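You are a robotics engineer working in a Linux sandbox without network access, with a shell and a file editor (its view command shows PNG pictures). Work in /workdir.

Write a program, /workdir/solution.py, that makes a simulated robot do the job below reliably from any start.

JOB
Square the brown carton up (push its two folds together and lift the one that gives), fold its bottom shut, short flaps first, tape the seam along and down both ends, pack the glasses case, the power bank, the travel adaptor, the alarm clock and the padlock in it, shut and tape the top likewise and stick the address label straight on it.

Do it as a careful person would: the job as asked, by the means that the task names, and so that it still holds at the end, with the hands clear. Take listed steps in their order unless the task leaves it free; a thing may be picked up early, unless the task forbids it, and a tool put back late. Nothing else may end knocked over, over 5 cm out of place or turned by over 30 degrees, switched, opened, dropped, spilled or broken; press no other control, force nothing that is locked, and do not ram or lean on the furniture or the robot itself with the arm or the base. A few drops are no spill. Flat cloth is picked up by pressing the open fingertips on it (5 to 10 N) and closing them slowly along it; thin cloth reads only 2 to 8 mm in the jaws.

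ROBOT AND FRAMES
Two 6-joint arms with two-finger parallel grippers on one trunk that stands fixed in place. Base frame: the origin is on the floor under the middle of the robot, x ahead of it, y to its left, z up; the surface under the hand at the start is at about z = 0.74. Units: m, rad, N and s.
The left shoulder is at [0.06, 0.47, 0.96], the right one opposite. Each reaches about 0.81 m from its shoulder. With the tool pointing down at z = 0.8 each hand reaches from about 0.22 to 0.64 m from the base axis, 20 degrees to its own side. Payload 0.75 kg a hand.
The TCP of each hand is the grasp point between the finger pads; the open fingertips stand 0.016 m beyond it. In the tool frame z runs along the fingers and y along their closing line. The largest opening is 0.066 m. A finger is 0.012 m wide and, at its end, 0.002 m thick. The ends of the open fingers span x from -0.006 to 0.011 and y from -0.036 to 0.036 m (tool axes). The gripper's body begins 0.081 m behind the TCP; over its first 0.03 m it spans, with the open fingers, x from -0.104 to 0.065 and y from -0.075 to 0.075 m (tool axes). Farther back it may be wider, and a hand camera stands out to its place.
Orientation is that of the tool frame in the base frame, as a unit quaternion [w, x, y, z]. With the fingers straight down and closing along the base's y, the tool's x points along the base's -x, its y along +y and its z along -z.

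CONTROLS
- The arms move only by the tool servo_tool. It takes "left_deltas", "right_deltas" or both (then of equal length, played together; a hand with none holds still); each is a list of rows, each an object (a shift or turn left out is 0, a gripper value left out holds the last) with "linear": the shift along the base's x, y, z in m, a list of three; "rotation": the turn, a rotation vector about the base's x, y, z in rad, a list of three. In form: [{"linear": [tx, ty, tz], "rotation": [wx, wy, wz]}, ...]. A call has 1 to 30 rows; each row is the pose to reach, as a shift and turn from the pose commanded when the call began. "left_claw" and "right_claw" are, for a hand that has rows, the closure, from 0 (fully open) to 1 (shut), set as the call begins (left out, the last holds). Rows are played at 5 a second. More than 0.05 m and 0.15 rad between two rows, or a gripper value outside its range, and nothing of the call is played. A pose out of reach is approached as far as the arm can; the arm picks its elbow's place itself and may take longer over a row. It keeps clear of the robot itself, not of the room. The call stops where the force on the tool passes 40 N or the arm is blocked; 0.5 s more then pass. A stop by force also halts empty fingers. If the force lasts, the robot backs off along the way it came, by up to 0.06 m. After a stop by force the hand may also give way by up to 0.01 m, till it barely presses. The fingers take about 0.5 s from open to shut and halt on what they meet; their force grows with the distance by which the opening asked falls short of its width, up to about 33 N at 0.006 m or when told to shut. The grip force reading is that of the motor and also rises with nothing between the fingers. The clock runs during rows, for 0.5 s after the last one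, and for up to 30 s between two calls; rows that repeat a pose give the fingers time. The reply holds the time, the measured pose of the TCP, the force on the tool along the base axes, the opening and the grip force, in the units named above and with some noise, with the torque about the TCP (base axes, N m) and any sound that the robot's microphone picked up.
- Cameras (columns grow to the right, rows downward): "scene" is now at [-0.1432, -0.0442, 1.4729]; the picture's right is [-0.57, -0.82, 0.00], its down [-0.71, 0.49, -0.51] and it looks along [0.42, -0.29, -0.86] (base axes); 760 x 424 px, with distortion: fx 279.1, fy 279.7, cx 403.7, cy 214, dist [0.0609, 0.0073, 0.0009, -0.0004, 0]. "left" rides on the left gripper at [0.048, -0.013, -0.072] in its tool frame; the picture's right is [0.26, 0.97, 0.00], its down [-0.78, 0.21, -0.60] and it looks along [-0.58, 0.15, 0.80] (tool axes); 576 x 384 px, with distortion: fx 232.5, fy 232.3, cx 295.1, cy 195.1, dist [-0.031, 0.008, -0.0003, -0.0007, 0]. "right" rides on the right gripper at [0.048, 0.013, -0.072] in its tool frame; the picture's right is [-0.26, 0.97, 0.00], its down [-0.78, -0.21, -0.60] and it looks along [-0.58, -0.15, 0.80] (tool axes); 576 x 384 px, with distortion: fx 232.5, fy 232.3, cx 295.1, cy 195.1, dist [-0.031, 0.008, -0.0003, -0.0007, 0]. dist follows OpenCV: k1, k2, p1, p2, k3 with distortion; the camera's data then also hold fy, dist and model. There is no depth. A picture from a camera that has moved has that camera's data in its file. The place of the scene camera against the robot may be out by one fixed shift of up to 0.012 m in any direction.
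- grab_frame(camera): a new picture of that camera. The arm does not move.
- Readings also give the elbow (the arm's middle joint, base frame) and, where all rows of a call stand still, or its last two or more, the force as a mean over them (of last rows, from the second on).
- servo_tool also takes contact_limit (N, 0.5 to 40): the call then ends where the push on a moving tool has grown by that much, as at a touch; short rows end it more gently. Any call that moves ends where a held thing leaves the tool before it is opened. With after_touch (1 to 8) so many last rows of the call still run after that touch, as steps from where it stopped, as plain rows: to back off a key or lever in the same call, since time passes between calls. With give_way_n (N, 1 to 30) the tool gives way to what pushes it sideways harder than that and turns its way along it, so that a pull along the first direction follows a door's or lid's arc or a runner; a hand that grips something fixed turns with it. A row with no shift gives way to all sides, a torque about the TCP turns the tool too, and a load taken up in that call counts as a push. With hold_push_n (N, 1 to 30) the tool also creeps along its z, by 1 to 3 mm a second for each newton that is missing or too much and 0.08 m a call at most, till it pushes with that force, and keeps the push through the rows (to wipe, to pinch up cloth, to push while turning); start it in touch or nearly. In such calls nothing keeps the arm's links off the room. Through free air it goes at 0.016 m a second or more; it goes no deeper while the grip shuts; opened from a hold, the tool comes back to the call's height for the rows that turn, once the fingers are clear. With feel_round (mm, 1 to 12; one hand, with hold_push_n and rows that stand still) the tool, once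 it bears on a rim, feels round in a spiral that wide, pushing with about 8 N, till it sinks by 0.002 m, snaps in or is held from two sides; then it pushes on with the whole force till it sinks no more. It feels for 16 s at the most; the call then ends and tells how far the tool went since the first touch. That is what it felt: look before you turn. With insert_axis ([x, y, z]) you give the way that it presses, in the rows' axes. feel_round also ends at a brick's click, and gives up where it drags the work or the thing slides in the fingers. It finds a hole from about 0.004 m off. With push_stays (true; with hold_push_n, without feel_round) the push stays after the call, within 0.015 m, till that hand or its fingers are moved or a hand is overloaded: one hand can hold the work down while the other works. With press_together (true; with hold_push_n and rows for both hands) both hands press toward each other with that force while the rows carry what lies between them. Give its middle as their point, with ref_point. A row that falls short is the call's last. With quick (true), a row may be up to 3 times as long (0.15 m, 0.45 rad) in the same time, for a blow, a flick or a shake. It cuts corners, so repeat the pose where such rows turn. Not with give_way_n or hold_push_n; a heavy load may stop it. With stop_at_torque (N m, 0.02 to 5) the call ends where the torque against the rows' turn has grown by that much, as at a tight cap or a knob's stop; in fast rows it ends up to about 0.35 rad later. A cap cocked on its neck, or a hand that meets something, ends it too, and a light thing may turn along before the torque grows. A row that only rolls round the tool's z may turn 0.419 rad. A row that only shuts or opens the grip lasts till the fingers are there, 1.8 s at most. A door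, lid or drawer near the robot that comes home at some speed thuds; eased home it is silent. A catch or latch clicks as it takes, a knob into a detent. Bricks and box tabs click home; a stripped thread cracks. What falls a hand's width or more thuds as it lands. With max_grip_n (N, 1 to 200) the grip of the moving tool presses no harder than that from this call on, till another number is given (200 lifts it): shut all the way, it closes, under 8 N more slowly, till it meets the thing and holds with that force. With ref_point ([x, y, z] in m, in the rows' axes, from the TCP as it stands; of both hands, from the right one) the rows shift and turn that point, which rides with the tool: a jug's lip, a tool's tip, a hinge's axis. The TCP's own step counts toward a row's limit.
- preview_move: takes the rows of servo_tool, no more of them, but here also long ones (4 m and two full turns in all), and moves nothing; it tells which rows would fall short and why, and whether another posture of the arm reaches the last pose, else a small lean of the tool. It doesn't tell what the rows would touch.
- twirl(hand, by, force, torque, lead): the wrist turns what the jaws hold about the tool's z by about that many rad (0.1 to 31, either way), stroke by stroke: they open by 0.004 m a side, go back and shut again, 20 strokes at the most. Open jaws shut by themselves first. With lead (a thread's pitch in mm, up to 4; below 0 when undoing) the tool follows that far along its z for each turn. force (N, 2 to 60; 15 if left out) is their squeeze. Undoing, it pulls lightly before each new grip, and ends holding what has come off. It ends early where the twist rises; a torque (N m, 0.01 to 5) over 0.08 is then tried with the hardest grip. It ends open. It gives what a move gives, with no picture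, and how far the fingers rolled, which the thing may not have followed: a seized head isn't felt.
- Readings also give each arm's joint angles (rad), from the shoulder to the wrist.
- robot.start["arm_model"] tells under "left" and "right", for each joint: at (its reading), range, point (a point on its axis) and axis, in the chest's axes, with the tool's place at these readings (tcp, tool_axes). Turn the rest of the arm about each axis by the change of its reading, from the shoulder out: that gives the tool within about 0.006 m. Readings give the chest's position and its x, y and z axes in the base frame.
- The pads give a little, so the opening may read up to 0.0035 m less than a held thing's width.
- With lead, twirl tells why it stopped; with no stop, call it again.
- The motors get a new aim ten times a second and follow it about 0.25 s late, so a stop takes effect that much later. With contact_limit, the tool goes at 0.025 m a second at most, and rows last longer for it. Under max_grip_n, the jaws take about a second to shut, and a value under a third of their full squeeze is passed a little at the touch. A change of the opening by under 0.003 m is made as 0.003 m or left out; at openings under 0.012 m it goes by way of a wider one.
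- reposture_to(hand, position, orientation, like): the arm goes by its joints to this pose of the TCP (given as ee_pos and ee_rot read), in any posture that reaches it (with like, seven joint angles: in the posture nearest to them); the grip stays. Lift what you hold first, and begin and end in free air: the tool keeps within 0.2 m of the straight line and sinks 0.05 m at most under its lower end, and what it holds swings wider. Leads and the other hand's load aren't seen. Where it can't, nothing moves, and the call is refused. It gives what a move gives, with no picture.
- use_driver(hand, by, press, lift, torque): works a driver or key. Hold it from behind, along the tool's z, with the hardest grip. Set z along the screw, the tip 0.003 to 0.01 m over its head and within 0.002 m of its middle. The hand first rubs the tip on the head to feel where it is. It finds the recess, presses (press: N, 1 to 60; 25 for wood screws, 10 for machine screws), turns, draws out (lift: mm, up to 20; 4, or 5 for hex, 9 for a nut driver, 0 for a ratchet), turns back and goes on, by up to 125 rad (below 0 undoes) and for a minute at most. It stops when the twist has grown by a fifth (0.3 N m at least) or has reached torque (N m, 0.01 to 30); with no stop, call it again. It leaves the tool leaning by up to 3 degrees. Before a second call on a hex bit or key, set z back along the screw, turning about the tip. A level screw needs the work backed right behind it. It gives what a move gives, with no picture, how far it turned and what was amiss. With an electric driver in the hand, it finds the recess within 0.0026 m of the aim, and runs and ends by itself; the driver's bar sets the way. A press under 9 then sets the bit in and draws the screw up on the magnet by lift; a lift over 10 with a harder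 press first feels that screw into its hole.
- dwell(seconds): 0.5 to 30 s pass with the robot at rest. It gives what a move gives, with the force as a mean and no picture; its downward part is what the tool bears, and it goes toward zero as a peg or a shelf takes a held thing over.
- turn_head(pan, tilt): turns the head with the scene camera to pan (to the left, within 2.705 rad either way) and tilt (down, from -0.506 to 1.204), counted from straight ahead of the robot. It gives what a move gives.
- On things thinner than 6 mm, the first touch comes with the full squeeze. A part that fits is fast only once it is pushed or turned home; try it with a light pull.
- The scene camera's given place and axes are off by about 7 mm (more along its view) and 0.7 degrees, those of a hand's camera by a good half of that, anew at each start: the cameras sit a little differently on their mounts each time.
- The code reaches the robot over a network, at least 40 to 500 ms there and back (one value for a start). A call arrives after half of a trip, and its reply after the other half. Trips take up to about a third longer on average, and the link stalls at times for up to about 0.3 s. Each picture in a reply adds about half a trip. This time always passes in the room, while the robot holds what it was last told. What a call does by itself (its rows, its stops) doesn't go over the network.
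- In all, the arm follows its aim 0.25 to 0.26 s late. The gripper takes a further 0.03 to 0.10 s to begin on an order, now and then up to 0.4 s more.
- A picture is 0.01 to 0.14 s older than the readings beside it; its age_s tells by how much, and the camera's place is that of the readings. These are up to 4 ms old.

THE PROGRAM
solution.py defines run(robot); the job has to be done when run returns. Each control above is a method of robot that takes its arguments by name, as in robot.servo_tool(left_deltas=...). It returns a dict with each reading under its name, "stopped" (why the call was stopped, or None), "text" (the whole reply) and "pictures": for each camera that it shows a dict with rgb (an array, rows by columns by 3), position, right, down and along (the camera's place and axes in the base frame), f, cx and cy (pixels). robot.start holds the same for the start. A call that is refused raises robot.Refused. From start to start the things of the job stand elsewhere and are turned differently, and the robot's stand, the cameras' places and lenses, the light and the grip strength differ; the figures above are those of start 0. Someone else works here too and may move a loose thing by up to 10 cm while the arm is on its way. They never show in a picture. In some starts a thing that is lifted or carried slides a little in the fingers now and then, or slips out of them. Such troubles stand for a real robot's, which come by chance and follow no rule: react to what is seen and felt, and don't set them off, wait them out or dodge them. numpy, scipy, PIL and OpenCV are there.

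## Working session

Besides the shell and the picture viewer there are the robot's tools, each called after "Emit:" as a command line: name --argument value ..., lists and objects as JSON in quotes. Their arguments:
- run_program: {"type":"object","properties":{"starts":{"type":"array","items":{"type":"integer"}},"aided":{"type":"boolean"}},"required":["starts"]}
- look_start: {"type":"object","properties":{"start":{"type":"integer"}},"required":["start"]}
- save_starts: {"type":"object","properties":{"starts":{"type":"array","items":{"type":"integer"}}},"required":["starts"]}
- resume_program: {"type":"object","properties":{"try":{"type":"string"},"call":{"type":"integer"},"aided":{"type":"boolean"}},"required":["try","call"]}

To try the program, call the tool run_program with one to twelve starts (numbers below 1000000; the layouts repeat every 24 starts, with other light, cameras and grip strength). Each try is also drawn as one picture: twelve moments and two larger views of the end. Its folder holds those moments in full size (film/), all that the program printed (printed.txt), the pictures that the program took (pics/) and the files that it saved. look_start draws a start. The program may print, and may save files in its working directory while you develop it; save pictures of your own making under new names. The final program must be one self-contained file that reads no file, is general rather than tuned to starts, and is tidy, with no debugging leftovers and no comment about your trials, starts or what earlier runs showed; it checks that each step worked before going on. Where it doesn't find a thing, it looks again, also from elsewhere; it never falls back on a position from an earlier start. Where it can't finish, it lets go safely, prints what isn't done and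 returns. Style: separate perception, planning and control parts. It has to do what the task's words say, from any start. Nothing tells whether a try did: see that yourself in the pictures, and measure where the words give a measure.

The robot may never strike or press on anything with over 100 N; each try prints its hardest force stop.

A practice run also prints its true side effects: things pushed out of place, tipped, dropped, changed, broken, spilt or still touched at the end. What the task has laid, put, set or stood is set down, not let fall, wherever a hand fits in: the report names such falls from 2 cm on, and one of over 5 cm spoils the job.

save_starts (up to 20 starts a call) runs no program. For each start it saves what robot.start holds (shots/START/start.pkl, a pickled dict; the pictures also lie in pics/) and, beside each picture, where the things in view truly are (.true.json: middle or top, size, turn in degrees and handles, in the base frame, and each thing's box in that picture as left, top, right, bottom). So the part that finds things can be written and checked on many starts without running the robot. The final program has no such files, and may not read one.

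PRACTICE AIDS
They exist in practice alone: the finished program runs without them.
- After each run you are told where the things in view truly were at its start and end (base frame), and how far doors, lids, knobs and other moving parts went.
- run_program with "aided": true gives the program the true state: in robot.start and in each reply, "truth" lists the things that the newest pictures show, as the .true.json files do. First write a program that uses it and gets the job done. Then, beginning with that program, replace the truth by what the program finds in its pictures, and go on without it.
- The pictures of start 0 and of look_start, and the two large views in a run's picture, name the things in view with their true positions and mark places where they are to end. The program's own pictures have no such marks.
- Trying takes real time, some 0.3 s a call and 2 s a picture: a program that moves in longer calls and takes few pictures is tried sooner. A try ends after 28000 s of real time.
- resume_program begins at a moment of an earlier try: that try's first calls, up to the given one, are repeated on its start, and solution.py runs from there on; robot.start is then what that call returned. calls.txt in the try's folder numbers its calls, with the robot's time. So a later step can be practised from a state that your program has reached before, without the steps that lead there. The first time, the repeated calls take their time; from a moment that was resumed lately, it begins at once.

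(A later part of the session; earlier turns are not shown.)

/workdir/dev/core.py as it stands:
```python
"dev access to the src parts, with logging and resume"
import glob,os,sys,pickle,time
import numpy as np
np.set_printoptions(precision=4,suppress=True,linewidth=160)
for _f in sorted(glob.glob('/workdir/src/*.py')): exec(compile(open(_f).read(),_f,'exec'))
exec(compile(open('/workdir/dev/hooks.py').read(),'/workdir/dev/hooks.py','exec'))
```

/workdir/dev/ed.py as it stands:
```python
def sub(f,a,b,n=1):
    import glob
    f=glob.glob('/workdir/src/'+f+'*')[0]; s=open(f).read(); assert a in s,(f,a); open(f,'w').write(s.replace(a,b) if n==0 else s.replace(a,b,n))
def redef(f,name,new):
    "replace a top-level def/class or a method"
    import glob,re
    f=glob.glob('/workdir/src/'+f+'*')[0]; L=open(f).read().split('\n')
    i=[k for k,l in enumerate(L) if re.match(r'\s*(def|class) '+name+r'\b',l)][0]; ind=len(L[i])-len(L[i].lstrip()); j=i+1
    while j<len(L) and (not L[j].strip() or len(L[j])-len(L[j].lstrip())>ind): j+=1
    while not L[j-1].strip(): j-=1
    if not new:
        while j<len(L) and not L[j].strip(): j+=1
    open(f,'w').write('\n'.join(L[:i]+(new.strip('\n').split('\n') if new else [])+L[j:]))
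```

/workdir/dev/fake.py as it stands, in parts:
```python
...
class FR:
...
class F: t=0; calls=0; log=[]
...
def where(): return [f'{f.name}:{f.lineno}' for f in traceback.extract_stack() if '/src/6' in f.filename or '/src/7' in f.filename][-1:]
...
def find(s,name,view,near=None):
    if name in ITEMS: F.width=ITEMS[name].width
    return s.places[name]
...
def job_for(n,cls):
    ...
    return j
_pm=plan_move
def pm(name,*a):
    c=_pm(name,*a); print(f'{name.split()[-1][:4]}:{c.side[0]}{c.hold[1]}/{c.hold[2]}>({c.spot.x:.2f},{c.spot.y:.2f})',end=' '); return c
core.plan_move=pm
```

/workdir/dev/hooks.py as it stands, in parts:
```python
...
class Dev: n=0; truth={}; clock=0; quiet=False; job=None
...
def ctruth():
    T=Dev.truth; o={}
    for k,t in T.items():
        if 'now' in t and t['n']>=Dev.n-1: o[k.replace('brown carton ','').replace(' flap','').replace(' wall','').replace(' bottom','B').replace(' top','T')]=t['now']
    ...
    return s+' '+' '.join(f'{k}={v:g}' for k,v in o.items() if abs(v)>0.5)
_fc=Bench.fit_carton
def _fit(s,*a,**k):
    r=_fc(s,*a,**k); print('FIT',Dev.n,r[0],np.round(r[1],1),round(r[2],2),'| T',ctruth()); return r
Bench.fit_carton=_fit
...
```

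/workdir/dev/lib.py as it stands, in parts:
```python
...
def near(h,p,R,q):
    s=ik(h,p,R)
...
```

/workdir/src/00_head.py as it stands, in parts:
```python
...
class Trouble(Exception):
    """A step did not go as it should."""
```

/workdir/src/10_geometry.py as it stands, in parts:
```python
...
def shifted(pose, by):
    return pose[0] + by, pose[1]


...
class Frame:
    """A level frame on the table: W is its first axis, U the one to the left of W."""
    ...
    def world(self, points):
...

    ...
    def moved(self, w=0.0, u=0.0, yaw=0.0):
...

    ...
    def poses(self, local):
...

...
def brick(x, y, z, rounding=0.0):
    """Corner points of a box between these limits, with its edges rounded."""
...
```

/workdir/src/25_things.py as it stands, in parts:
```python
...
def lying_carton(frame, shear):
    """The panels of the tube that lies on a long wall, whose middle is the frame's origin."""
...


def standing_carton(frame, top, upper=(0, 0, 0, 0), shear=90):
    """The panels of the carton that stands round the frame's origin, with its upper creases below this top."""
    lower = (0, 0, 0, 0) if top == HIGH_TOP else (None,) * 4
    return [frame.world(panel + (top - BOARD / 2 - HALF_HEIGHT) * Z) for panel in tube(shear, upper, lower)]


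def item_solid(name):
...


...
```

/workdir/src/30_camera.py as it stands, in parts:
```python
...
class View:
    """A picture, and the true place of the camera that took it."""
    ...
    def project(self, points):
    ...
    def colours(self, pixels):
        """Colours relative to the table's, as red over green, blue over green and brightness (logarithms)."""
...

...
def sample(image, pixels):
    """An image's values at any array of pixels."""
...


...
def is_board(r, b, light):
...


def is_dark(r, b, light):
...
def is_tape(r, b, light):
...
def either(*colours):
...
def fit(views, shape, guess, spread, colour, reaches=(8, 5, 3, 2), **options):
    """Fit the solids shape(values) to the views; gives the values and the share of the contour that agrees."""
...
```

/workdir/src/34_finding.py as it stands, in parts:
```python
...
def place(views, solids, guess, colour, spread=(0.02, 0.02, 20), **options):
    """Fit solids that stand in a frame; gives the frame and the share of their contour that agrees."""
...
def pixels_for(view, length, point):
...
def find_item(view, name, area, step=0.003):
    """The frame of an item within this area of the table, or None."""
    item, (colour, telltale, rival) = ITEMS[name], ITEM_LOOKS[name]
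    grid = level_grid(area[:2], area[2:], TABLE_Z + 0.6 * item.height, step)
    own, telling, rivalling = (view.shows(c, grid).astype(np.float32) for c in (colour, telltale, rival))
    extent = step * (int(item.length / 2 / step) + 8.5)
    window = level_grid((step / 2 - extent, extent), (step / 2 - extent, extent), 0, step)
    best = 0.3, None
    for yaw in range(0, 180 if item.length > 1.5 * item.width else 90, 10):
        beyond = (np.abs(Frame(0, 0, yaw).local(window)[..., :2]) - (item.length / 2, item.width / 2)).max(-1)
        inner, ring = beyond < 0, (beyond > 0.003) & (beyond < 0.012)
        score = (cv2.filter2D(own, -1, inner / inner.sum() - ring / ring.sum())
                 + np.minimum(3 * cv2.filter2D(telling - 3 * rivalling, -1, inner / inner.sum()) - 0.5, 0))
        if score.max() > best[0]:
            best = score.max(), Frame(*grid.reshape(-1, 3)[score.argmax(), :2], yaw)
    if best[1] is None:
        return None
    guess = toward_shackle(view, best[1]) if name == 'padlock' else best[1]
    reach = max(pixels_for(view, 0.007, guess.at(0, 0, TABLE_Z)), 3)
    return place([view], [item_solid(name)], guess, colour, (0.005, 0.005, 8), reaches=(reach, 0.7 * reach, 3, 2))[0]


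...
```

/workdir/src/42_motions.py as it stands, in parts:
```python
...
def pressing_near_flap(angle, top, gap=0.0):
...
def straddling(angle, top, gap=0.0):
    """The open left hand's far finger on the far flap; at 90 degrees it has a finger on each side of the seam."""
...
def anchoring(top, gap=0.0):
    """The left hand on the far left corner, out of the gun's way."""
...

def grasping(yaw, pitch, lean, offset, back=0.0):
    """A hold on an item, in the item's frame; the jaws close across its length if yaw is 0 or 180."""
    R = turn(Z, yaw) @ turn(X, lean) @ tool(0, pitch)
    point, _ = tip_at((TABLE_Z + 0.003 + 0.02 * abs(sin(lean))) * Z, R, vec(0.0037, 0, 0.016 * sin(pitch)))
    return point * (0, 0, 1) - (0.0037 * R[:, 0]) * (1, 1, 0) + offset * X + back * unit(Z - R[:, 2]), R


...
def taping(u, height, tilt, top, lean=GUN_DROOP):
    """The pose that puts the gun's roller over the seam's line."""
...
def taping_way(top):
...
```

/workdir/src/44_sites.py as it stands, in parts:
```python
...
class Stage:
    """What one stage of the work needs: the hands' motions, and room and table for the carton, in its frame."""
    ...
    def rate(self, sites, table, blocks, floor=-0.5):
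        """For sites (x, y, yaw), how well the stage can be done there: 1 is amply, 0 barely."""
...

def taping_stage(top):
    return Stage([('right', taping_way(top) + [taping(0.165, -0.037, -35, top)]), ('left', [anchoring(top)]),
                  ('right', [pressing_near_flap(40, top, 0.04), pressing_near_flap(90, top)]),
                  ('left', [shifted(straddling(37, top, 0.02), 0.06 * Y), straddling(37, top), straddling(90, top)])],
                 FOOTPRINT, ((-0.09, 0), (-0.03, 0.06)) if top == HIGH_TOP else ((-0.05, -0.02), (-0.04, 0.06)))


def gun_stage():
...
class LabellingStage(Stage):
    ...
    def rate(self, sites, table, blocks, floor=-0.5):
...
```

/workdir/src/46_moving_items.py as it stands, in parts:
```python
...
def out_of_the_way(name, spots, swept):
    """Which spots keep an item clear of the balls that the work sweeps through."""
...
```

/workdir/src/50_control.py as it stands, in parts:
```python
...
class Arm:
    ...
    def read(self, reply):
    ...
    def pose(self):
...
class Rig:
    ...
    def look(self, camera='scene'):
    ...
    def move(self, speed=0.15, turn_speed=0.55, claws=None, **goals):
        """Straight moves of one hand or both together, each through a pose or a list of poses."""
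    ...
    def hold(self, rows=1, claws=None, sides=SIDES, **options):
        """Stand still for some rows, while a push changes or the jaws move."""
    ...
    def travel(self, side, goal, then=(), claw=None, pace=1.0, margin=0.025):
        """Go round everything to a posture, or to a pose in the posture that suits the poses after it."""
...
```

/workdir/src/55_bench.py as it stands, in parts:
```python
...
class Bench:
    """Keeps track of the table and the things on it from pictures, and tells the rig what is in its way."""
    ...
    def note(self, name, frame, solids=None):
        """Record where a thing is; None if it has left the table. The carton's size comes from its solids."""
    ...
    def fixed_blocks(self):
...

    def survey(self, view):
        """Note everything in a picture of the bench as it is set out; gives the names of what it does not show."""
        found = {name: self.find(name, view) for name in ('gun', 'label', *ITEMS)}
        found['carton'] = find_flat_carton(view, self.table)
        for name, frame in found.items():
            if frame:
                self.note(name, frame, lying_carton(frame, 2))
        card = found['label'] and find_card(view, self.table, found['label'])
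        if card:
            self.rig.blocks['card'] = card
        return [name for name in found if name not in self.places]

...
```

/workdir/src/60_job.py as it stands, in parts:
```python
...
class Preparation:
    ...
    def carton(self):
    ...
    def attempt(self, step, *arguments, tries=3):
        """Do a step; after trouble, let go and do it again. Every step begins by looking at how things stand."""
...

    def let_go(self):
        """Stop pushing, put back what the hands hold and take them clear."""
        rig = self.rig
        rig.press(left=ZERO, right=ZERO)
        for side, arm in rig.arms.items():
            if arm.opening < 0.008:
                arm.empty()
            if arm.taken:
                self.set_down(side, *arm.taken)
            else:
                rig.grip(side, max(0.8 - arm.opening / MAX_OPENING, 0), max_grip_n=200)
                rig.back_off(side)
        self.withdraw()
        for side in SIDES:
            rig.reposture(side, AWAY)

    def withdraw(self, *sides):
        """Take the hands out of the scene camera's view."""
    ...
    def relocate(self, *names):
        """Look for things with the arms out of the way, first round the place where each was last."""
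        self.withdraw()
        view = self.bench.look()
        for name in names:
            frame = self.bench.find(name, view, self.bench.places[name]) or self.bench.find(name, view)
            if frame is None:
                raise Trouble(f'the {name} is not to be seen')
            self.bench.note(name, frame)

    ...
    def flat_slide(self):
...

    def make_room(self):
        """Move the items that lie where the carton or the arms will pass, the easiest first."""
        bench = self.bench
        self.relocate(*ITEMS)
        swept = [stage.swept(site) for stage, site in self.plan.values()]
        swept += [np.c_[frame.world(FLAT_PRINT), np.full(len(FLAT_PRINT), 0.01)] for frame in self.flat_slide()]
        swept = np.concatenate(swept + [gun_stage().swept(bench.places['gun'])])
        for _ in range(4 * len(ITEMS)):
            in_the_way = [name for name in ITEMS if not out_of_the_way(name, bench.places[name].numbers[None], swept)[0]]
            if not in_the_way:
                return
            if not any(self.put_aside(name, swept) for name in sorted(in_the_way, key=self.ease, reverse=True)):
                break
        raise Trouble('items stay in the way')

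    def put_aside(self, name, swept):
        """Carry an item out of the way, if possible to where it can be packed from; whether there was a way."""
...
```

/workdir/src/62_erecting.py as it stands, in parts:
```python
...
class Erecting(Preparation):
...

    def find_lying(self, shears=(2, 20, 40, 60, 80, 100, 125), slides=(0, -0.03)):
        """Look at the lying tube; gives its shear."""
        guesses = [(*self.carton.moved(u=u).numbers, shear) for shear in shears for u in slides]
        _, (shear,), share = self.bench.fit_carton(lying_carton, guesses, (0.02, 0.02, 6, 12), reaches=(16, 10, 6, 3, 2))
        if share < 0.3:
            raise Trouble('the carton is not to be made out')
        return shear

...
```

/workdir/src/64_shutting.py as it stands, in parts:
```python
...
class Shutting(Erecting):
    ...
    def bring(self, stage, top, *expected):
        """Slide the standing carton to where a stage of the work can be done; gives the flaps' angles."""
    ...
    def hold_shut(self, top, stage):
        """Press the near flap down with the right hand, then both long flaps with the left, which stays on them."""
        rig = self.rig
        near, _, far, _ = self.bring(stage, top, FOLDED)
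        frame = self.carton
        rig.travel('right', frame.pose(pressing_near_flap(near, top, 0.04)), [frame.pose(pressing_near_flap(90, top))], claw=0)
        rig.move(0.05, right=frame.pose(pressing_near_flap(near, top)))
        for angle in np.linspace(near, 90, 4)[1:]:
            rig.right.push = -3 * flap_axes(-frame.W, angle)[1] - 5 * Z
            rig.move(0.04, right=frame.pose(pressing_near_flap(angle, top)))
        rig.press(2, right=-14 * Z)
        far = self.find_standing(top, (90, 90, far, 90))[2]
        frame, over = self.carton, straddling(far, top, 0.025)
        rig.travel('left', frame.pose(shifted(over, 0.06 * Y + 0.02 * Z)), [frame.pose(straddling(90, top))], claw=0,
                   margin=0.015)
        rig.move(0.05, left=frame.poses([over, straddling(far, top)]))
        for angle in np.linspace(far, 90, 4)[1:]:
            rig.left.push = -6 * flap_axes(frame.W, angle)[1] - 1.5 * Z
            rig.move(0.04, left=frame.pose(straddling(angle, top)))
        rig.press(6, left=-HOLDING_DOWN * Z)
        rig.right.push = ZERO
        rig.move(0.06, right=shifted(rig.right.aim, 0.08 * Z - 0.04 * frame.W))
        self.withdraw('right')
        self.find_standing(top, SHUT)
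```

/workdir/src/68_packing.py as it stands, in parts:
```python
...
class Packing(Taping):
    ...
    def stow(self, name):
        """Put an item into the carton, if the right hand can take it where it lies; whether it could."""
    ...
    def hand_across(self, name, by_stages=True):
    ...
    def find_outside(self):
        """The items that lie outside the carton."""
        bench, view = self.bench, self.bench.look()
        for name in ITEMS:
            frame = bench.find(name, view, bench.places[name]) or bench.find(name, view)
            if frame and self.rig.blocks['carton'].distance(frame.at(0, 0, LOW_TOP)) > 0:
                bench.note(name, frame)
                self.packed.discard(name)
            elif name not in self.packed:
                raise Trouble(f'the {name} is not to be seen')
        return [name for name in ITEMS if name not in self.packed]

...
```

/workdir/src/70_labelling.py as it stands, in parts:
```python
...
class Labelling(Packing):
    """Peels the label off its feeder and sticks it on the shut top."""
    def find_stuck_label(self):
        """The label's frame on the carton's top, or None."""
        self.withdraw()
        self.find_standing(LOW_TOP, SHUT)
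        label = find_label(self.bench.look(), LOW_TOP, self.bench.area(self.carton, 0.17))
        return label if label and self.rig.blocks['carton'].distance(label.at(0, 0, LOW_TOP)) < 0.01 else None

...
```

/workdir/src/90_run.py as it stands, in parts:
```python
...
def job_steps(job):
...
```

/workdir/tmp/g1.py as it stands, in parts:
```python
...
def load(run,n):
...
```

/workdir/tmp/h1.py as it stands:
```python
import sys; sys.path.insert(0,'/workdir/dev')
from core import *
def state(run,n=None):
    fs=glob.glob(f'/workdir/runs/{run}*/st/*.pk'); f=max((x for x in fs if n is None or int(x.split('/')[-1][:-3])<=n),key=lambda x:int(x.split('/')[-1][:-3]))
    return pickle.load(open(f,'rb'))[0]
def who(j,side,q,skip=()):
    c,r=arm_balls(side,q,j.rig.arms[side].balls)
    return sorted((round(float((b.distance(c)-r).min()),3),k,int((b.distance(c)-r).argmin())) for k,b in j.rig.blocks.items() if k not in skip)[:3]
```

View /workdir/tmp/v.png

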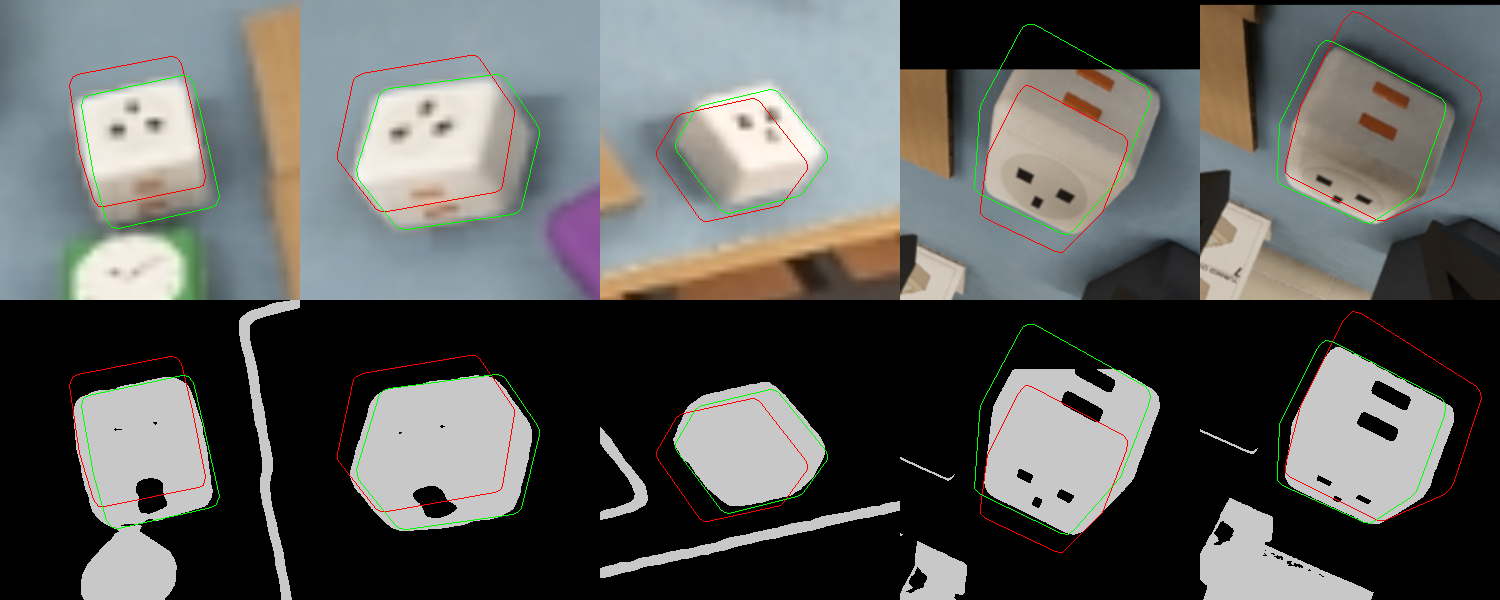

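```bash
cd /workdir; python3 - <<'E'
import sys; sys.path.insert(0,'dev')
from ed import *
sub('34',"""    reach = max(pixels_for(view, 0.007, guess.at(0, 0, TABLE_Z)), 3)
    return place([view], [item_solid(name)], guess, colour, (0.005, 0.005, 8), reaches=(reach, 0.7 * reach, 3, 2))[0]
""","""    reach = max(pixels_for(view, 0.02, guess.at(0, 0, TABLE_Z)), 6)
    return place([view], [item_solid(name)], guess, colour, (0.012, 0.012, 8), reaches=np.geomspace(reach, 2, 5))[0]
""")
s=open('src/30_camera.py').read().rstrip('\n')+'''


def coverage(view, solids, colour):
    """How many more pixels of a colour than of others lie within the solids' silhouette; dark ones do not count."""
    silhouette = np.zeros(view.rgb.shape[:2], np.uint8)
    for solid in solids:
        cv2.fillConvexPoly(silhouette, cv2.convexHull((16 * view.project(solid)).astype(np.int32)), 1, shift=4)
    values = view.colours(np.argwhere(silhouette)[:, ::-1])
    return np.where(colour(*values), 1, -1 * ~is_dark(*values)).sum()


'''
open('src/30_camera.py','w').write(s)
E
python3 tmp/t13.py 111_start14 111_start8
cat > tmp/t14.py <<'E'
import sys; sys.path.insert(0,'/workdir/tmp')
from g1 import *
from h1 import state
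import re
H=[OPEN,(0,55,0,55),(0,78,40,78),FOLDED,SHUT]
def go(run,n,top):
    j=state(run,n); v,arms,T=load(run,'%03d'%n); v.table_colour=j.bench.tints['scene']; o=[]
    for h in H:
        shape=lambda x: standing_carton(Frame(*x[:3]),top,x[4:],x[3])
        x,sh=fit([v],shape,(*j.carton.numbers,90,*h),(0.02,0.02,6,3,8,8,8,8),is_board,reaches=(16,10,6,3,2))
        core=Frame(*x[:3]).world(brick((-HALF_W,HALF_W),(-HALF_U,HALF_U),(TABLE_Z,top)))
        o.append((x[4:].round().astype(int),round(sh,2),coverage(v,shape(x)+[core],either(is_board,is_tape))))
    m=max(c for *_,c in o); print(n,*[f'{a}{s} {c-m}' for a,s,c in o],sep=' | ')
log=open('/workdir/runs/111_start14/log.txt').read()
for m in re.finditer(r'FIT (\d+) \S+ \S+ \S+ \[(.*?)\]',log):
    n=int(m[1])
    if len(m[2].split())==5 and (n<340 or n in(548,599,602)): go('111_start14',n,HIGH_TOP if n<350 else LOW_TOP)
E
python3 tmp/t14.py | sed 's/  */ /g'; grep FIT runs/111_start14/log.txt | sed -n 6,14p | cut -c1-200
```

```text
111 047 s adap [2 3] -1 | 111 050 l case [-1  2] 0 | 111 061 l bank [0 2] 0 | 111 072 l cloc [1 2] 0 | 111 083 l adap [13  4] -0 | 111 085 l adap [-1  4] 0 | 111 087 l adap [-1  4] 0 | 111 099 s adap [3 3] -1 | 111 102 l adap [18  4] -0 | 111 113 s adap [1 3] 4 | 111 123 s adap [1 3] 4 | 111 126 s adap [1 3] 4 | 111 381 l case [-1  2] 1 | 111 396 r case [1 4] -0 | 111 413 l bank [-1  3] 0 | 111 428 r bank [1 2] 1 | 111 445 l adap [-2  2] 0 | 111 447 l adap [-1  2] 0 | 111 462 r adap [1 3] 0 | 111 464 r adap [1 3] 0 | 111 481 l cloc [-2  4] 1 | 111 498 r cloc [2 4] 0 | 111 515 l padl [0 2] 0 | 111 531 r padl [1 3] 0 | 
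111 046 s adap [3 2] -0 | 111 049 s adap [2 2] 5 | 111 053 r adap [ 4 -2] 1 | 111 055 r adap [ 4 -2] 1 | 111 067 r cloc [2 0] 0 | 111 087 s adap [ 4 -1] -0 | 111 090 r padl [-5 -1] 7 | 111 092 r padl [-5  1] 1 | 111 094 r padl [-6  0] 2 | 111 116 s adap [ 4 -1] -0 | 
171 | [0 0 2 2]0.84 0 | [ 0 55 2 55]0.65 -1108 | [ 0 78 41 78]0.5 -3293 | [40 82 41 82]0.52 -3277 | [90 90 90 90]0.47 -4136
184 | [-1 2 2 0]0.6 -1517 | [-2 55 2 55]0.77 0 | [-2 78 40 78]0.64 -1896 | [40 82 40 82]0.5 -2323 | [88 90 90 90]0.58 -2429
189 | [-1 4 2 0]0.66 -594 | [-2 55 2 55]0.71 0 | [-2 78 40 78]0.62 -1501 | [40 82 40 82]0.51 -1940 | [88 90 92 90]0.55 -2060
205 | [-1 0 3 0]0.61 -2816 | [-2 55 0 55]0.69 -1427 | [-2 80 45 82]0.84 0 | [40 81 45 83]0.72 -382 | [87 90 91 91]0.81 -116
220 | [0 0 2 0]0.58 -2743 | [ 0 55 2 55]0.57 -1668 | [ 0 78 42 78]0.76 -396 | [45 82 42 82]0.88 0 | [90 90 89 90]0.61 -217
223 | [0 0 2 0]0.58 -2731 | [ 0 55 2 55]0.58 -1659 | [ 0 78 42 78]0.76 -401 | [45 82 42 82]0.88 0 | [90 90 89 90]0.61 -212
226 | [0 0 2 0]0.57 -2735 | [ 0 55 2 55]0.57 -1659 | [ 0 78 42 78]0.76 -393 | [45 82 42 82]0.88 0 | [90 90 89 90]0.61 -223
242 | [ 0 0 -5 0]0.39 -3630 | [ 0 55 -5 56]0.48 -2238 | [ 0 83 40 81]0.6 -293 | [42 83 40 84]0.75 0 | [90 90 91 91]0.78 -229
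249 | [ 0 0 -4 0]0.4 -2651 | [-1 55 -3 55]0.48 -1969 | [ 0 82 40 82]0.62 -95 | [40 83 40 83]0.65 -32 | [90 90 90 91]0.78 0
258 | [ 2 0 -4 0]0.28 -3596 | [-8 55 -4 55]0.36 -1543 | [-7 78 40 78]0.4 -115 | [38 82 40 82]0.36 -481 | [90 90 90 91]0.54 0
326 | [ 1 0 -4 0]0.4 -4074 | [-7 55 -4 56]0.53 -2042 | [-6 83 40 80]0.65 -158 | [38 82 40 84]0.64 -496 | [89 90 89 90]0.83 0
334 | [ 3 0 -3 0]0.4 -4022 | [-7 55 -4 56]0.53 -2033 | [-6 84 40 81]0.66 -143 | [40 82 40 82]0.64 -492 | [89 90 89 90]0.84 0
338 | [ 2 0 -3 0]0.4 -4050 | [-7 55 -4 56]0.52 -2040 | [-6 83 40 80]0.66 -160 | [38 84 40 84]0.64 -485 | [87 90 89 90]0.83 0
548 | [-2 1 1 2]0.82 0 | [-2 55 1 55]0.75 -734 | [-2 78 40 78]0.49 -2519 | [40 82 40 82]0.51 -2456 | [90 90 90 90]0.38 -3009
599 | [-2 0 0 0]0.41 -3383 | [-3 55 0 55]0.56 -2092 | [-2 80 40 83]0.76 0 | [40 83 40 84]0.75 -314 | [89 90 89 90]0.89 -16
602 | [-2 0 0 0]0.41 -3379 | [-3 55 0 55]0.56 -2086 | [-2 81 40 81]0.74 0 | [40 83 40 84]0.73 -313 | [89 90 89 90]0.88 -13
FIT 171 (0.4398, -0.2114, 15.2) [88.5 -0.4  0.1  2.2  1.7] 0.84 | T [0.34, -0.238, 0.886] yaw 15.0 tilt 90 
FIT 184 (0.4393, -0.2091, 16.4) [88.9 -2.1 97.   2.1 70.4] 0.78 | T [0.34, -0.238, 0.886] yaw 17.0 tilt 90 leftB=106.3 left=88.2 rightB=74.5 frontT=0.7 back=91.8 right=88.2
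FIT 189 (0.4392, -0.2088, 16.3) [88.3 -2.1 90.   2.2 90.3] 0.7 | T [0.34, -0.237, 0.886] yaw 17.0 tilt 90 leftB=96.1 left=88 rightB=96.5 back=92
FIT 205 (0.4420, -0.2084, 16.1) [88.3 -1.8 79.7 45.  82. ] 0.84 | T [0.343, -0.236, 0.886] yaw 16.0 tilt 90 
FIT 220 (0.4395, -0.2090, 15.1) [90.5 45.1 82.  41.6 82.4] 0.87 | T [0.34, -0.239, 0.886] yaw 15.0 tilt 90 
FIT 223 (0.4394, -0.2090, 15.1) [90.5 45.2 82.  41.6 82.4] 0.88 | T [0.34, -0.239, 0.886] yaw 15.0 tilt 90 
FIT 226 (0.4395, -0.2090, 15.1) [90.5 45.2 82.  41.7 82.4] 0.88 | T [0.34, -0.239, 0.886] yaw 15.0 tilt 90 
FIT 242 (0.4187, -0.2548, 30.6) [89.8 42.1 83.4 40.2 84. ] 0.75 | T [0.331, -0.308, 0.886] yaw 30.0 tilt 90 frontB=43.3 rightB=87.3
FIT 249 (0.4222, -0.2531, 30.3) [90.2 90.  90.  40.3 90.5] 0.66 | T [0.335, -0.306, 0.886] yaw 30.0 tilt 90 leftB=90 frontB=90.2 left=90.2 backB=40 rightB=90 frontT=-0.7 back=89.8 backT=2.4
```

```bash
cd /workdir; cat > tmp/t15.py <<'E'
import sys; sys.path.insert(0,'/workdir/tmp')
from g1 import *
from h1 import state
ims=[]
for n,top,h in ((599,LOW_TOP,(0,78,40,78)),(599,LOW_TOP,SHUT),(220,HIGH_TOP,FOLDED),(205,HIGH_TOP,(0,78,40,78))):
    j=state('111_start14',n); v,arms,T=load('111_start14','%03d'%n); v.table_colour=j.bench.tints['scene']
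    shape=lambda x: standing_carton(Frame(*x[:3]),top,x[4:],x[3])
    x,sh=fit([v],shape,(*j.carton.numbers,90,*h),(0.02,0.02,6,3,8,8,8,8),is_board,reaches=(16,10,6,3,2))
    c=v.project(j.carton.at(0,0,top)); H=90; k=380/(2*H)
    px=np.stack(np.meshgrid(np.arange(380),np.arange(380)),-1)/k-H+c
    im=sample(v.rgb,px).astype(np.uint8).copy(); m=(is_board(*v.colours(px))*200).astype(np.uint8); m=np.dstack([m]*3).copy()
    for s in shape(x): cv2.polylines(m,[cv2.convexHull(((v.project(s)-c+H)*k).astype(np.int32))],True,(255,0,0),1)
    ims.append(np.vstack([im,m])[:,:,::-1])
cv2.imwrite('/workdir/tmp/v.png',np.hstack(ims))
E
python3 tmp/t15.py
```

```text
(no output)
```

View /workdir/tmp/v.png

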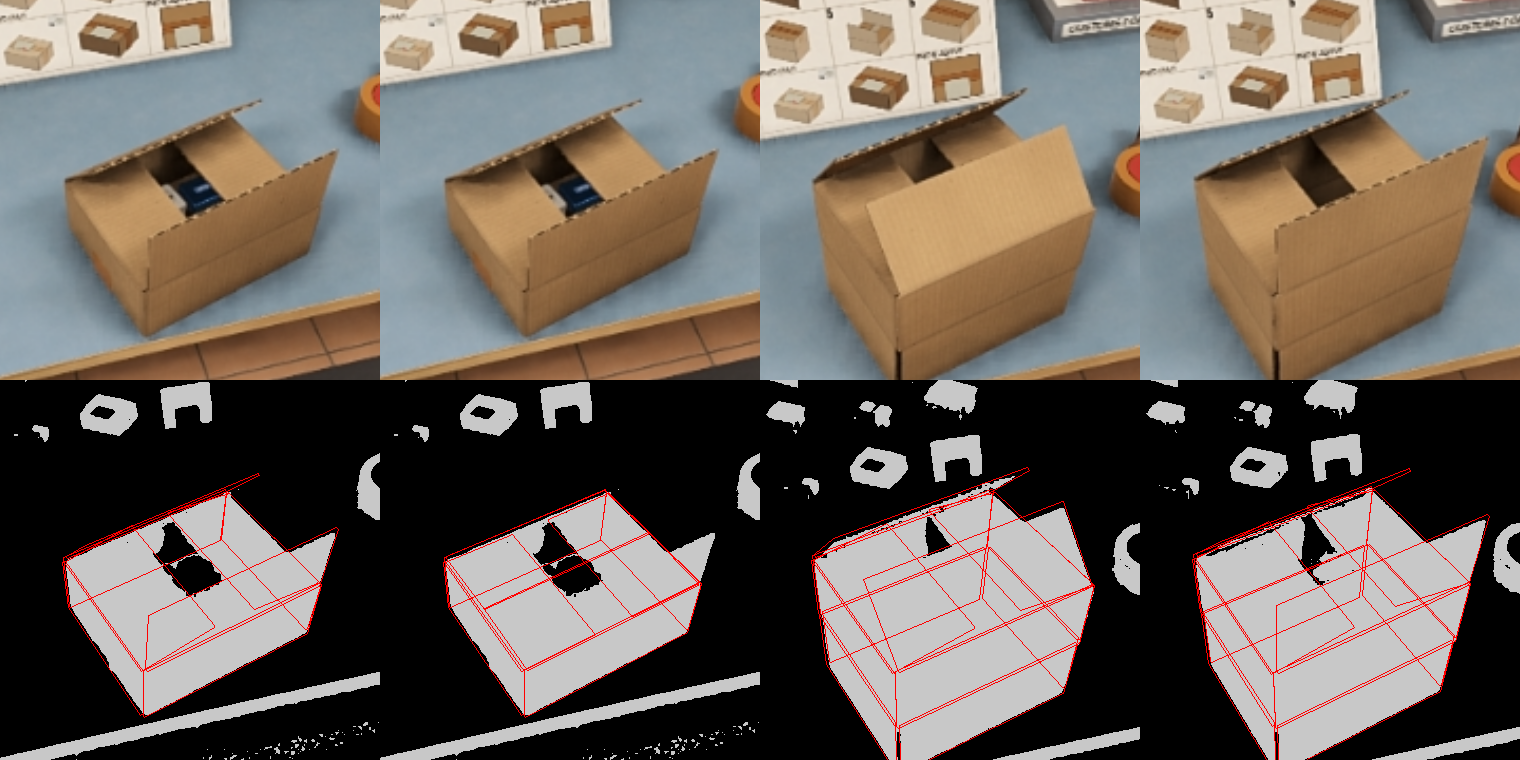

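```bash
cd /workdir; python3 - <<'E'
import sys; sys.path.insert(0,'dev')
from ed import *
redef('30','coverage','''
def coverage(view, solids):
    """How many more pixels show board than background within the solids' silhouette."""
    silhouette = np.zeros(view.rgb.shape[:2], np.uint8)
    for solid in solids:
        cv2.fillConvexPoly(silhouette, cv2.convexHull((16 * view.project(solid)).astype(np.int32)), 1, shift=4)
    values = view.colours(np.argwhere(silhouette)[:, ::-1])
    return either(is_board, is_tape)(*values).sum() - either(is_table, is_white)(*values).sum()
''')
sub('25',"else (None,) * 4","else (90, None, 90, None)")
redef('55','fit_carton','''
    def fit_carton(self, shape, guesses, spread):
        """Fit shape(frame, *rest) from each guess (x, y, yaw, *rest), note the best fit and give its rest."""
        def solids(values):
            return shape(Frame(*values[:3]), *values[3:])

        view = self.look()
        fits = [fit([view], solids, guess, spread, is_board, (16, 10, 6, 3, 2)) for guess in guesses]
        values, share = max(fits, key=lambda result: coverage(view, solids(result[0])) + 200 * result[1])
        if share < 0.3:
            raise Trouble('the carton is not to be made out')
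        self.note('carton', Frame(*values[:3]), solids(values))
        return values[3:]
''')
redef('62','find_lying','''
    def find_lying(self, shears=(2, 20, 40, 60, 80, 100, 125), slides=(0, -0.03)):
        """Look at the lying tube; gives its shear."""
        guesses = [(*self.carton.moved(u=u).numbers, shear) for shear in shears for u in slides]
        return self.bench.fit_carton(lying_carton, guesses, (0.02, 0.02, 6, 12))[0]
''')
redef('64','find_standing','''
    def find_standing(self, top, *expected):
        """Look at the standing carton, whose flaps are expected at one of these sets of angles; gives the angles."""
        return self.bench.fit_carton(lambda frame, shear, *flaps: standing_carton(frame, top, flaps, shear),
                                     [(*self.carton.numbers, 90, *flaps) for flaps in expected],
                                     (0.02, 0.02, 6, 3, 8, 8, 8, 8))[1:]
''')
sub('55','''    def survey(self, view):''','''    def refind(self, name, view):
        """Look for a thing, first round its last place. That was seen from closer by, so it stands if it is near."""
        last = self.places[name]
        frame = self.find(name, view, last) or self.find(name, view)
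        return last if frame and last and name in ITEMS and frame.gap(last)[0] < 0.012 else frame

    def survey(self, view):''')
sub('60',"frame = self.bench.find(name, view, self.bench.places[name]) or self.bench.find(name, view)","frame = self.bench.refind(name, view)")
sub('60','"""Look for things with the arms out of the way, first round the place where each was last."""','"""Look for things with the arms out of the way."""')
sub('68',"frame = bench.find(name, view, bench.places[name]) or bench.find(name, view)","frame = bench.refind(name, view)")
s=open('dev/hooks.py').read()
s=s.replace("""    r=_fc(s,*a,**k); print('FIT',Dev.n,r[0],np.round(r[1],1),round(r[2],2),'| T',ctruth()); return r""","""    r=_fc(s,*a,**k); print('FIT',Dev.n,s.places['carton'],np.round(r,1),'| T',ctruth()); return r""")
open('dev/hooks.py','w').write(s)
E
cat > tmp/t14.py <<'E'
import sys; sys.path.insert(0,'/workdir/tmp')
from g1 import *
from h1 import state
import re
H=[OPEN,(0,55,0,55),(0,78,40,78),FOLDED,SHUT]
def go(run,n,top):
    j=state(run,n); v,arms,T=load(run,'%03d'%n); v.table_colour=j.bench.tints['scene']; o=[]
    if top:
        shape=lambda x: standing_carton(Frame(*x[:3]),top,x[4:],x[3]); G=[(*j.carton.numbers,90,*h) for h in H]; sp=(0.02,0.02,6,3,8,8,8,8)
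    else:
        shape=lambda x: lying_carton(Frame(*x[:3]),x[3]); G=[(*j.carton.moved(u=u).numbers,s) for s in (2, 20, 40, 60, 80, 100, 125) for u in (0,-0.03)]; sp=(0.02,0.02,6,12)
    for g in G:
        x,sh=fit([v],shape,g,sp,is_board,reaches=(16,10,6,3,2)); o.append((coverage(v,shape(x))+200*sh,x[3+bool(top):].round().astype(int),round(sh,2)))
    o.sort(key=lambda e:-e[0]); print(n,*[f'{a}{s} {c-o[0][0]:.0f}' for c,a,s in o[:3 if top else 6]],sep=' | ')
log=open('/workdir/runs/111_start14/log.txt').read()
for m in re.finditer(r'FIT (\d+) \S+ \S+ \S+ \[(.*?)\].*',log):
    n=int(m[1])
    if len(m[2].split())==1: print(m[0][:120]); go('111_start14',n,None)
    elif n in (171,205,220,242,326,548,599): go('111_start14',n,HIGH_TOP if n<350 else LOW_TOP)
E
python3 tmp/t14.py | sed 's/  */ /g'
```

```text
FIT 126 (0.4886, -0.1132, 1.2) [1.4] 0.89 | T 
126 | [1]0.88 0 | [1]0.88 -2 | [1]0.88 -3 | [1]0.89 -4 | [39]0.37 -4610 | [58]0.41 -5843
FIT 135 (0.4883, -0.1184, 3.1) [24.9] 0.84 | T [0.485, -0.122, 0.742] yaw 3.0 tilt 0 left=26 back=154
135 | [25]0.84 0 | [25]0.84 -1 | [25]0.84 -3 | [25]0.84 -3 | [25]0.84 -4 | [25]0.84 -7
FIT 143 (0.4941, -0.1740, 4.3) [119.8] 0.73 | T [0.49, -0.177, 0.742] yaw 4.0 tilt 0 left=119.4 back=60.6 right=119.4
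143 | [120]0.69 0 | [113]0.28 -502 | [98]0.24 -1255 | [122]0.22 -3775 | [79]0.15 -3851 | [66]0.16 -5252
FIT 152 (0.4961, -0.1653, 3.7) [102.4] 0.78 | T [0.492, -0.169, 0.742] yaw 4.0 tilt 0 
152 | [103]0.8 0 | [103]0.77 -3 | [102]0.79 -14 | [115]0.48 -829 | [74]0.24 -3379 | [73]0.26 -3584
FIT 155 (0.4961, -0.1660, 3.6) [102.6] 0.8 | T [0.492, -0.169, 0.742] yaw 4.0 tilt 0 
155 | [103]0.79 0 | [103]0.8 -3 | [102]0.78 -18 | [115]0.45 -847 | [75]0.24 -3307 | [74]0.24 -3317
171 | [0 0 2 2]0.84 0 | [ 0 55 2 55]0.65 -1232 | [40 82 41 82]0.52 -3476
205 | [-2 80 45 82]0.84 0 | [87 90 91 91]0.81 -262 | [40 81 45 83]0.72 -467
220 | [45 82 42 82]0.88 0 | [ 0 78 42 78]0.76 -399 | [90 90 89 90]0.61 -421
242 | [42 83 40 84]0.75 0 | [ 0 83 40 81]0.6 -264 | [90 90 91 91]0.78 -332
326 | [89 90 89 90]0.83 0 | [-6 83 40 80]0.65 -42 | [38 82 40 84]0.64 -531
548 | [-2 1 1 3]0.96 0 | [-1 55 1 55]0.83 -831 | [40 82 40 82]0.51 -2774
599 | [-3 81 40 81]0.85 0 | [89 90 89 90]0.89 -69 | [40 83 40 84]0.75 -391
```

```bash
cd /workdir; python3 - <<'E'
import sys; sys.path.insert(0,'dev')
from ed import *
sub('30',"return either(is_board, is_tape)(*values).sum() - either","return (is_board(*values) & ~is_tape(*values)).sum() - either")
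redef('60','make_room','''
    def make_room(self):
        """Move the items that lie where the carton or the arms will pass."""
        swept = [stage.swept(site) for stage, site in self.plan.values()]
        swept += [np.c_[frame.world(FLAT_PRINT), np.full(len(FLAT_PRINT), 0.01)] for frame in self.flat_slide()]
        self.repeat(self.clear_next, np.concatenate(swept + [gun_stage().swept(self.bench.places['gun'])]))

    def clear_next(self, swept):
        """Move the easiest of the items that lie in the way; whether there was one."""
        self.relocate(*ITEMS)
        in_the_way = [name for name in ITEMS if not out_of_the_way(name, self.bench.places[name].numbers[None], swept)[0]]
        if in_the_way and not any(self.put_aside(name, swept) for name in sorted(in_the_way, key=self.ease, reverse=True)):
            raise Trouble('there is no way to move the ' + ', '.join(in_the_way))
        return bool(in_the_way)
''')
sub('60','''    def let_go(self):''','''    def repeat(self, step, *arguments):
        """Attempt a step that moves an item, for as long as it finds one to move."""
        if all(self.attempt(step, *arguments) for _ in range(4 * len(ITEMS))):
            raise Trouble('the items do not get to their places')

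    def let_go(self):''')
redef('68','pack','''
    def pack_next(self):
        """Bring on the first item that waits or, if that has no way, another; whether one was waiting."""
        self.bring('pack', LOW_TOP, OPEN)
        waiting = self.find_outside()
        if waiting and not (self.stow(waiting[0]) or self.hand_across(waiting[0], False) or any(map(self.stow, waiting[1:]))
                            or any(map(self.hand_across, sorted(waiting, key=self.ease, reverse=True)))):
            raise Trouble('there is no way to pack the ' + ', '.join(waiting))
        return bool(waiting)

    def pack(self):
        self.repeat(self.pack_next)
''')
s=open('dev/fake.py').read()
s=s.replace("""    c=_pm(name,*a); print(f'{name.split()[-1][:4]}:{c.side[0]}{c.hold[1]}/{c.hold[2]}>({c.spot.x:.2f},{c.spot.y:.2f})',end=' '); return c""","""    c=_pm(name,*a); print(f'{name.split()[-1][:4]}:'+(f'{c.side[0]}{c.hold[1]}/{c.hold[2]}{"o"*bool(c.hold[3])}>({c.spot.x:.2f},{c.spot.y:.2f})' if c else 'None'),end=' '); return c""")
s=s.replace("_pm=plan_move","_pm=core._plan_move")
open('dev/fake.py','w').write(s)
E
cat > tmp/r1.py <<'E'
"offline rehearsal of the whole job"
import sys; sys.path.insert(0,'/workdir/dev')
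from fake import *
def fs(s,top,*e):
    fl=s.fl if top==s.top else OPEN; s.top,s.fl=top,fl
    s.bench.note('carton',s.carton,standing_carton(s.carton,top,fl if len(e)>1 else e[0])); return fl if len(e)>1 else e[0]
def after(name,f):
    g=getattr(Labelling,name)
    def h(s,*a,**k): r=g(s,*a,**k); f(s); return r
    setattr(Labelling,name,h)
Labelling.find_standing=fs
after('fold_far_flap',lambda s:setattr(s,'fl',(0,78,42,78))); after('fold_near_flap',lambda s:setattr(s,'fl',FOLDED)); after('hold_shut',lambda s:setattr(s,'fl',SHUT))
Labelling.find_flat=lambda s:s.withdraw()
def fl(s,shears=None,slides=(0,)):
    s.bench.note('carton',s.carton.moved(u=slides[0]),lying_carton(s.carton.moved(u=slides[0]),shears[-1] if shears else s.shear)); return shears[-1] if shears else s.shear
Labelling.find_lying=fl; after('overbend',lambda s:(setattr(s,'shear',100),s.bench.note('carton',s.carton.moved(u=-0.025),lying_carton(s.carton.moved(u=-0.025),100))))
Labelling.find_turned=lambda s:(s.withdraw(),s.turned.pop(0))[1]
Rig.heard=lambda s,w:1
core.find_seam=lambda v,f,t:f; core.find_roller=lambda v,r,a:r; core.shows_tape=lambda *a:True
class V:
    def project(s,p): return p
    def on_level(s,p,z): return p[None]
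Bench.look=lambda s,c='scene':V()
Rig.look=lambda s,c:View(FR.start['pictures'][c],type('A',(),dict(side=c,reading=np.delete(FR.start[c+'_joint angles'],2)))) 
Labelling.find_stuck_label=lambda s:(s.withdraw(),None if s.bench.places['label'] else Frame(*s.carton.world(LABEL_SPOT.origin)[:2],s.carton.yaw-90))[1]
_f=Bench.find
def f2(s,name,v,near=None):
    if name=='gun': F.width=0.02
    return None if name=='label' and s.rig.left.opening<0.03 else _f(s,name,v,near)
Bench.find=f2
after('lay',lambda s:s.bench.places.update(label=None))
_pe=Labelling.peel
def pe(s,k): F.width=0; _pe(s,k)
Labelling.peel=pe
Labelling.attempt=lambda s,step,*a,**k:step(*a)
_print=print
core.print=lambda *a,**k:None
for n in map(int,sys.argv[1:]):
    j=job_for(n,Labelling); j.top=j.fl=None; j.shear=2; j.turned=[0,180]; print('\n==',n,end=' '); t0=time.time()
    low={k:round(float(st.rate(site.numbers[None],j.bench.table,j.bench.fixed_blocks(),-9)[0]),1) for k,(st,site) in j.plan.items()}; print({k:v for k,v in low.items() if v<0.6},end=' ')
    for what,step,*a in job_steps(j)[2:]:
        try: step(*a)
        except Trouble as e: print('\n   !!',what,e,[f'{f.name}:{f.lineno}' for f in traceback.extract_tb(e.__traceback__) if '/src/6' in f.filename or '/src/7' in f.filename][-3:],end=' '); break
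        if what=='make room': print('|',end=' ')
    print(f'cpu {time.time()-t0:.0f}',end='',flush=True)
E
timeout 500 python3 tmp/r1.py 8 14
```

```text
== 8 {} adap:r90/0>(0.32,-0.60) cloc:r105/0>(0.30,-0.76) case:l90/0o>(0.36,0.30) | 
   !! tape the bottom the left arm cannot follow a move ['tape_shut:125', 'lay_strip:86', 'anchor:73'] cpu 17
== 14 {} case:l90/0>(0.50,0.24) bank:l90/0>(0.52,0.36) cloc:l75/0>(0.50,0.12) adap:l120/12>(0.62,0.30) | case:l90/0>(0.36,0.02) bank:l90/0>(0.38,0.00) adap:l75/0>(0.36,0.02) cloc:l90/0>(0.38,0.00) padl:l90/0>(0.36,0.02) cpu 26
```

```bash
cd /workdir; python3 - <<'E'
import sys; sys.path.insert(0,'dev')
from ed import *
redef('44','taping_stage','''
def taping_stage(top):
    return Stage([('right', taping_way(top) + [taping(0.165, -0.037, -35, top)]), ('left', holding_way(top)),
                  ('right', [pressing_near_flap(40, top, 0.04), pressing_near_flap(90, top)])],
                 FOOTPRINT, ((-0.09, 0), (-0.03, 0.06)) if top == HIGH_TOP else ((-0.05, -0.02), (-0.04, 0.06)))
''')
sub('42','''def grasping(''','''def holding_way(top, angle=37):
    """All that the left hand does while the seam is taped, from beside the far flap at this angle on."""
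    return [shifted(straddling(angle, top, 0.025), 0.06 * Y + 0.02 * Z), straddling(angle, top, 0.025), straddling(angle, top),
            straddling(90, top), anchoring(top, 0.02), anchoring(top)]


def grasping(''')
sub('64','''        frame, over = self.carton, straddling(far, top, 0.025)
        rig.travel('left', frame.pose(shifted(over, 0.06 * Y + 0.02 * Z)), [frame.pose(straddling(90, top))], claw=0,
                   margin=0.015)
        rig.move(0.05, left=frame.poses([over, straddling(far, top)]))
''','''        frame, way = self.carton, self.carton.poses(holding_way(top, far))
        rig.travel('left', way[0], way[1:], claw=0, margin=0.015)
        rig.move(0.05, left=way[1:3])
''')
E
(timeout 560 python3 tmp/r1.py 0 1 2 3 4 5 6 7 8 9 10 11 > tmp/ra.txt 2>&1 &) ; timeout 560 python3 tmp/r1.py 12 13 15 16 17 18 19 20 21 22 23 > tmp/rb.txt 2>&1; sleep 10; cat tmp/ra.txt tmp/rb.txt | sed -E 's/>\([^)]*\)//g'
```

```text
== 0 {} case:r75/0 bank:r90/0 cloc:r90/0 adap:r90/0 padl:r90/-12 | cpu 27
== 1 {} cloc:r90/0 bank:r90/0 adap:r90/0 padl:r90/-12 | case:l90/0 cpu 26
== 2 {} bank:r105/0 adap:l60/0 cloc:r90/0 cloc:l45/0 padl:r45/0 | case:l120/0 adap:l90/0 cloc:l90/0 cpu 31
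== 3 {'label': -0.6} bank:l90/0 case:r75/0 adap:r75/0 cloc:r90/0 cloc:l120/0 | bank:l90/0 adap:r75/0 cloc:l75/0 padl:l45/0 cpu 38
== 4 {} bank:r90/0 padl:r90/0 cloc:r60/0 | 
   !! slide the flat carton into reach the right arm does not reach ['slide_flat:35'] cpu 16
== 5 {} bank:r90/0 cloc:r90/0 adap:r60/0 padl:r75/0 | case:l90/0 adap:l75/0 cpu 32
== 6 {} bank:l90/0 cloc:r45/0 adap:r90/0 | case:l90/0 bank:l90/0 padl:l75/0 cpu 26
== 7 {} bank:l90/0 adap:r90/0 padl:r45/0 | case:l105/0 bank:l90/0 cloc:l60/0 cpu 21
== 8 {} adap:r90/0 cloc:r105/0 case:l90/0o | case:l90/0 bank:l60/22o padl:l45/-12 cpu 24
== 9 {} case:l90/0 bank:r60/0 adap:r90/0 | case:l90/0 cloc:l90/0 padl:l60/12 cpu 18
== 10 {} case:l90/0 bank:r90/0 cloc:r75/0 | case:l90/0 adap:l120/0 padl:l90/0 cpu 20
== 12 {'label': -1.3} case:r75/0 adap:r90/0 bank:r60/0 | bank:l60/0 cloc:l45/-12 padl:l90/0 cpu 20
== 13 {} case:l90/0 adap:r90/0 cloc:r90/0 | case:l90/0 bank:l90/0 padl:None padl:None 
   !! pack the items there is no way to pack the padlock ['repeat:29', '<genexpr>:29', 'pack_next:71'] cpu 26
== 15 {} adap:l90/0 case:r75/12 bank:r105/0 cloc:r105/0 padl:r45/0 | adap:l90/0 cloc:l75/0 padl:l90/0 cpu 34
== 16 {} case:l90/0 case:l90/0 case:l90/0 case:l90/0 case:l90/0 case:l90/0 case:l90/0 case:l90/0 case:l90/0 case:l90/0 case:l90/0 case:l90/0 case:l90/0 case:l90/0 case:l90/0 case:l90/0 case:l90/0 case:l90/0 case:l90/0 case:l90/0 
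   !! make room the items do not get to their places ['make_room:167', 'repeat:30'] cpu 75
== 17 {} case:l90/0 bank:r60/0 cloc:r105/0 | 
   !! turn the carton over the arm finds no free way ['turn_over:23', 'withdraw:51'] cpu 14
== 18 {} bank:r75/0 adap:r90/0 cloc:r105/0 padl:r60/-22 | case:l90/0 
   !! stick the label on the left arm cannot follow a move ['stick_label:55', 'lay:31'] cpu 22
== 19 {} bank:r90/0 cloc:r90/0 adap:r90/0 padl:r45/-12 | case:l90/0 padl:l90/0 cpu 23
== 20 {} case:l90/0 adap:r90/0 cloc:r105/0 padl:r120/-22 | 
   !! turn the carton over the arm finds no free way ['turn_over:23', 'withdraw:51'] cpu 20
== 21 {} bank:r90/0 case:r90/0 cloc:r90/0 adap:r120/0 padl:r60/0 | padl:r120/0 cpu 27
== 22 {} case:l90/0 bank:r90/0 adap:r90/0 cloc:r60/0 | case:l90/0 padl:None padl:None 
   !! pack the items there is no way to pack the padlock ['repeat:29', '<genexpr>:29', 'pack_next:71'] cpu 24
== 23 {} bank:r75/0 padl:r90/0 cloc:l45/0 adap:r75/0 adap:l60/0 | case:l90/0 adap:l90/0 cloc:l120/0 cpu 36
```

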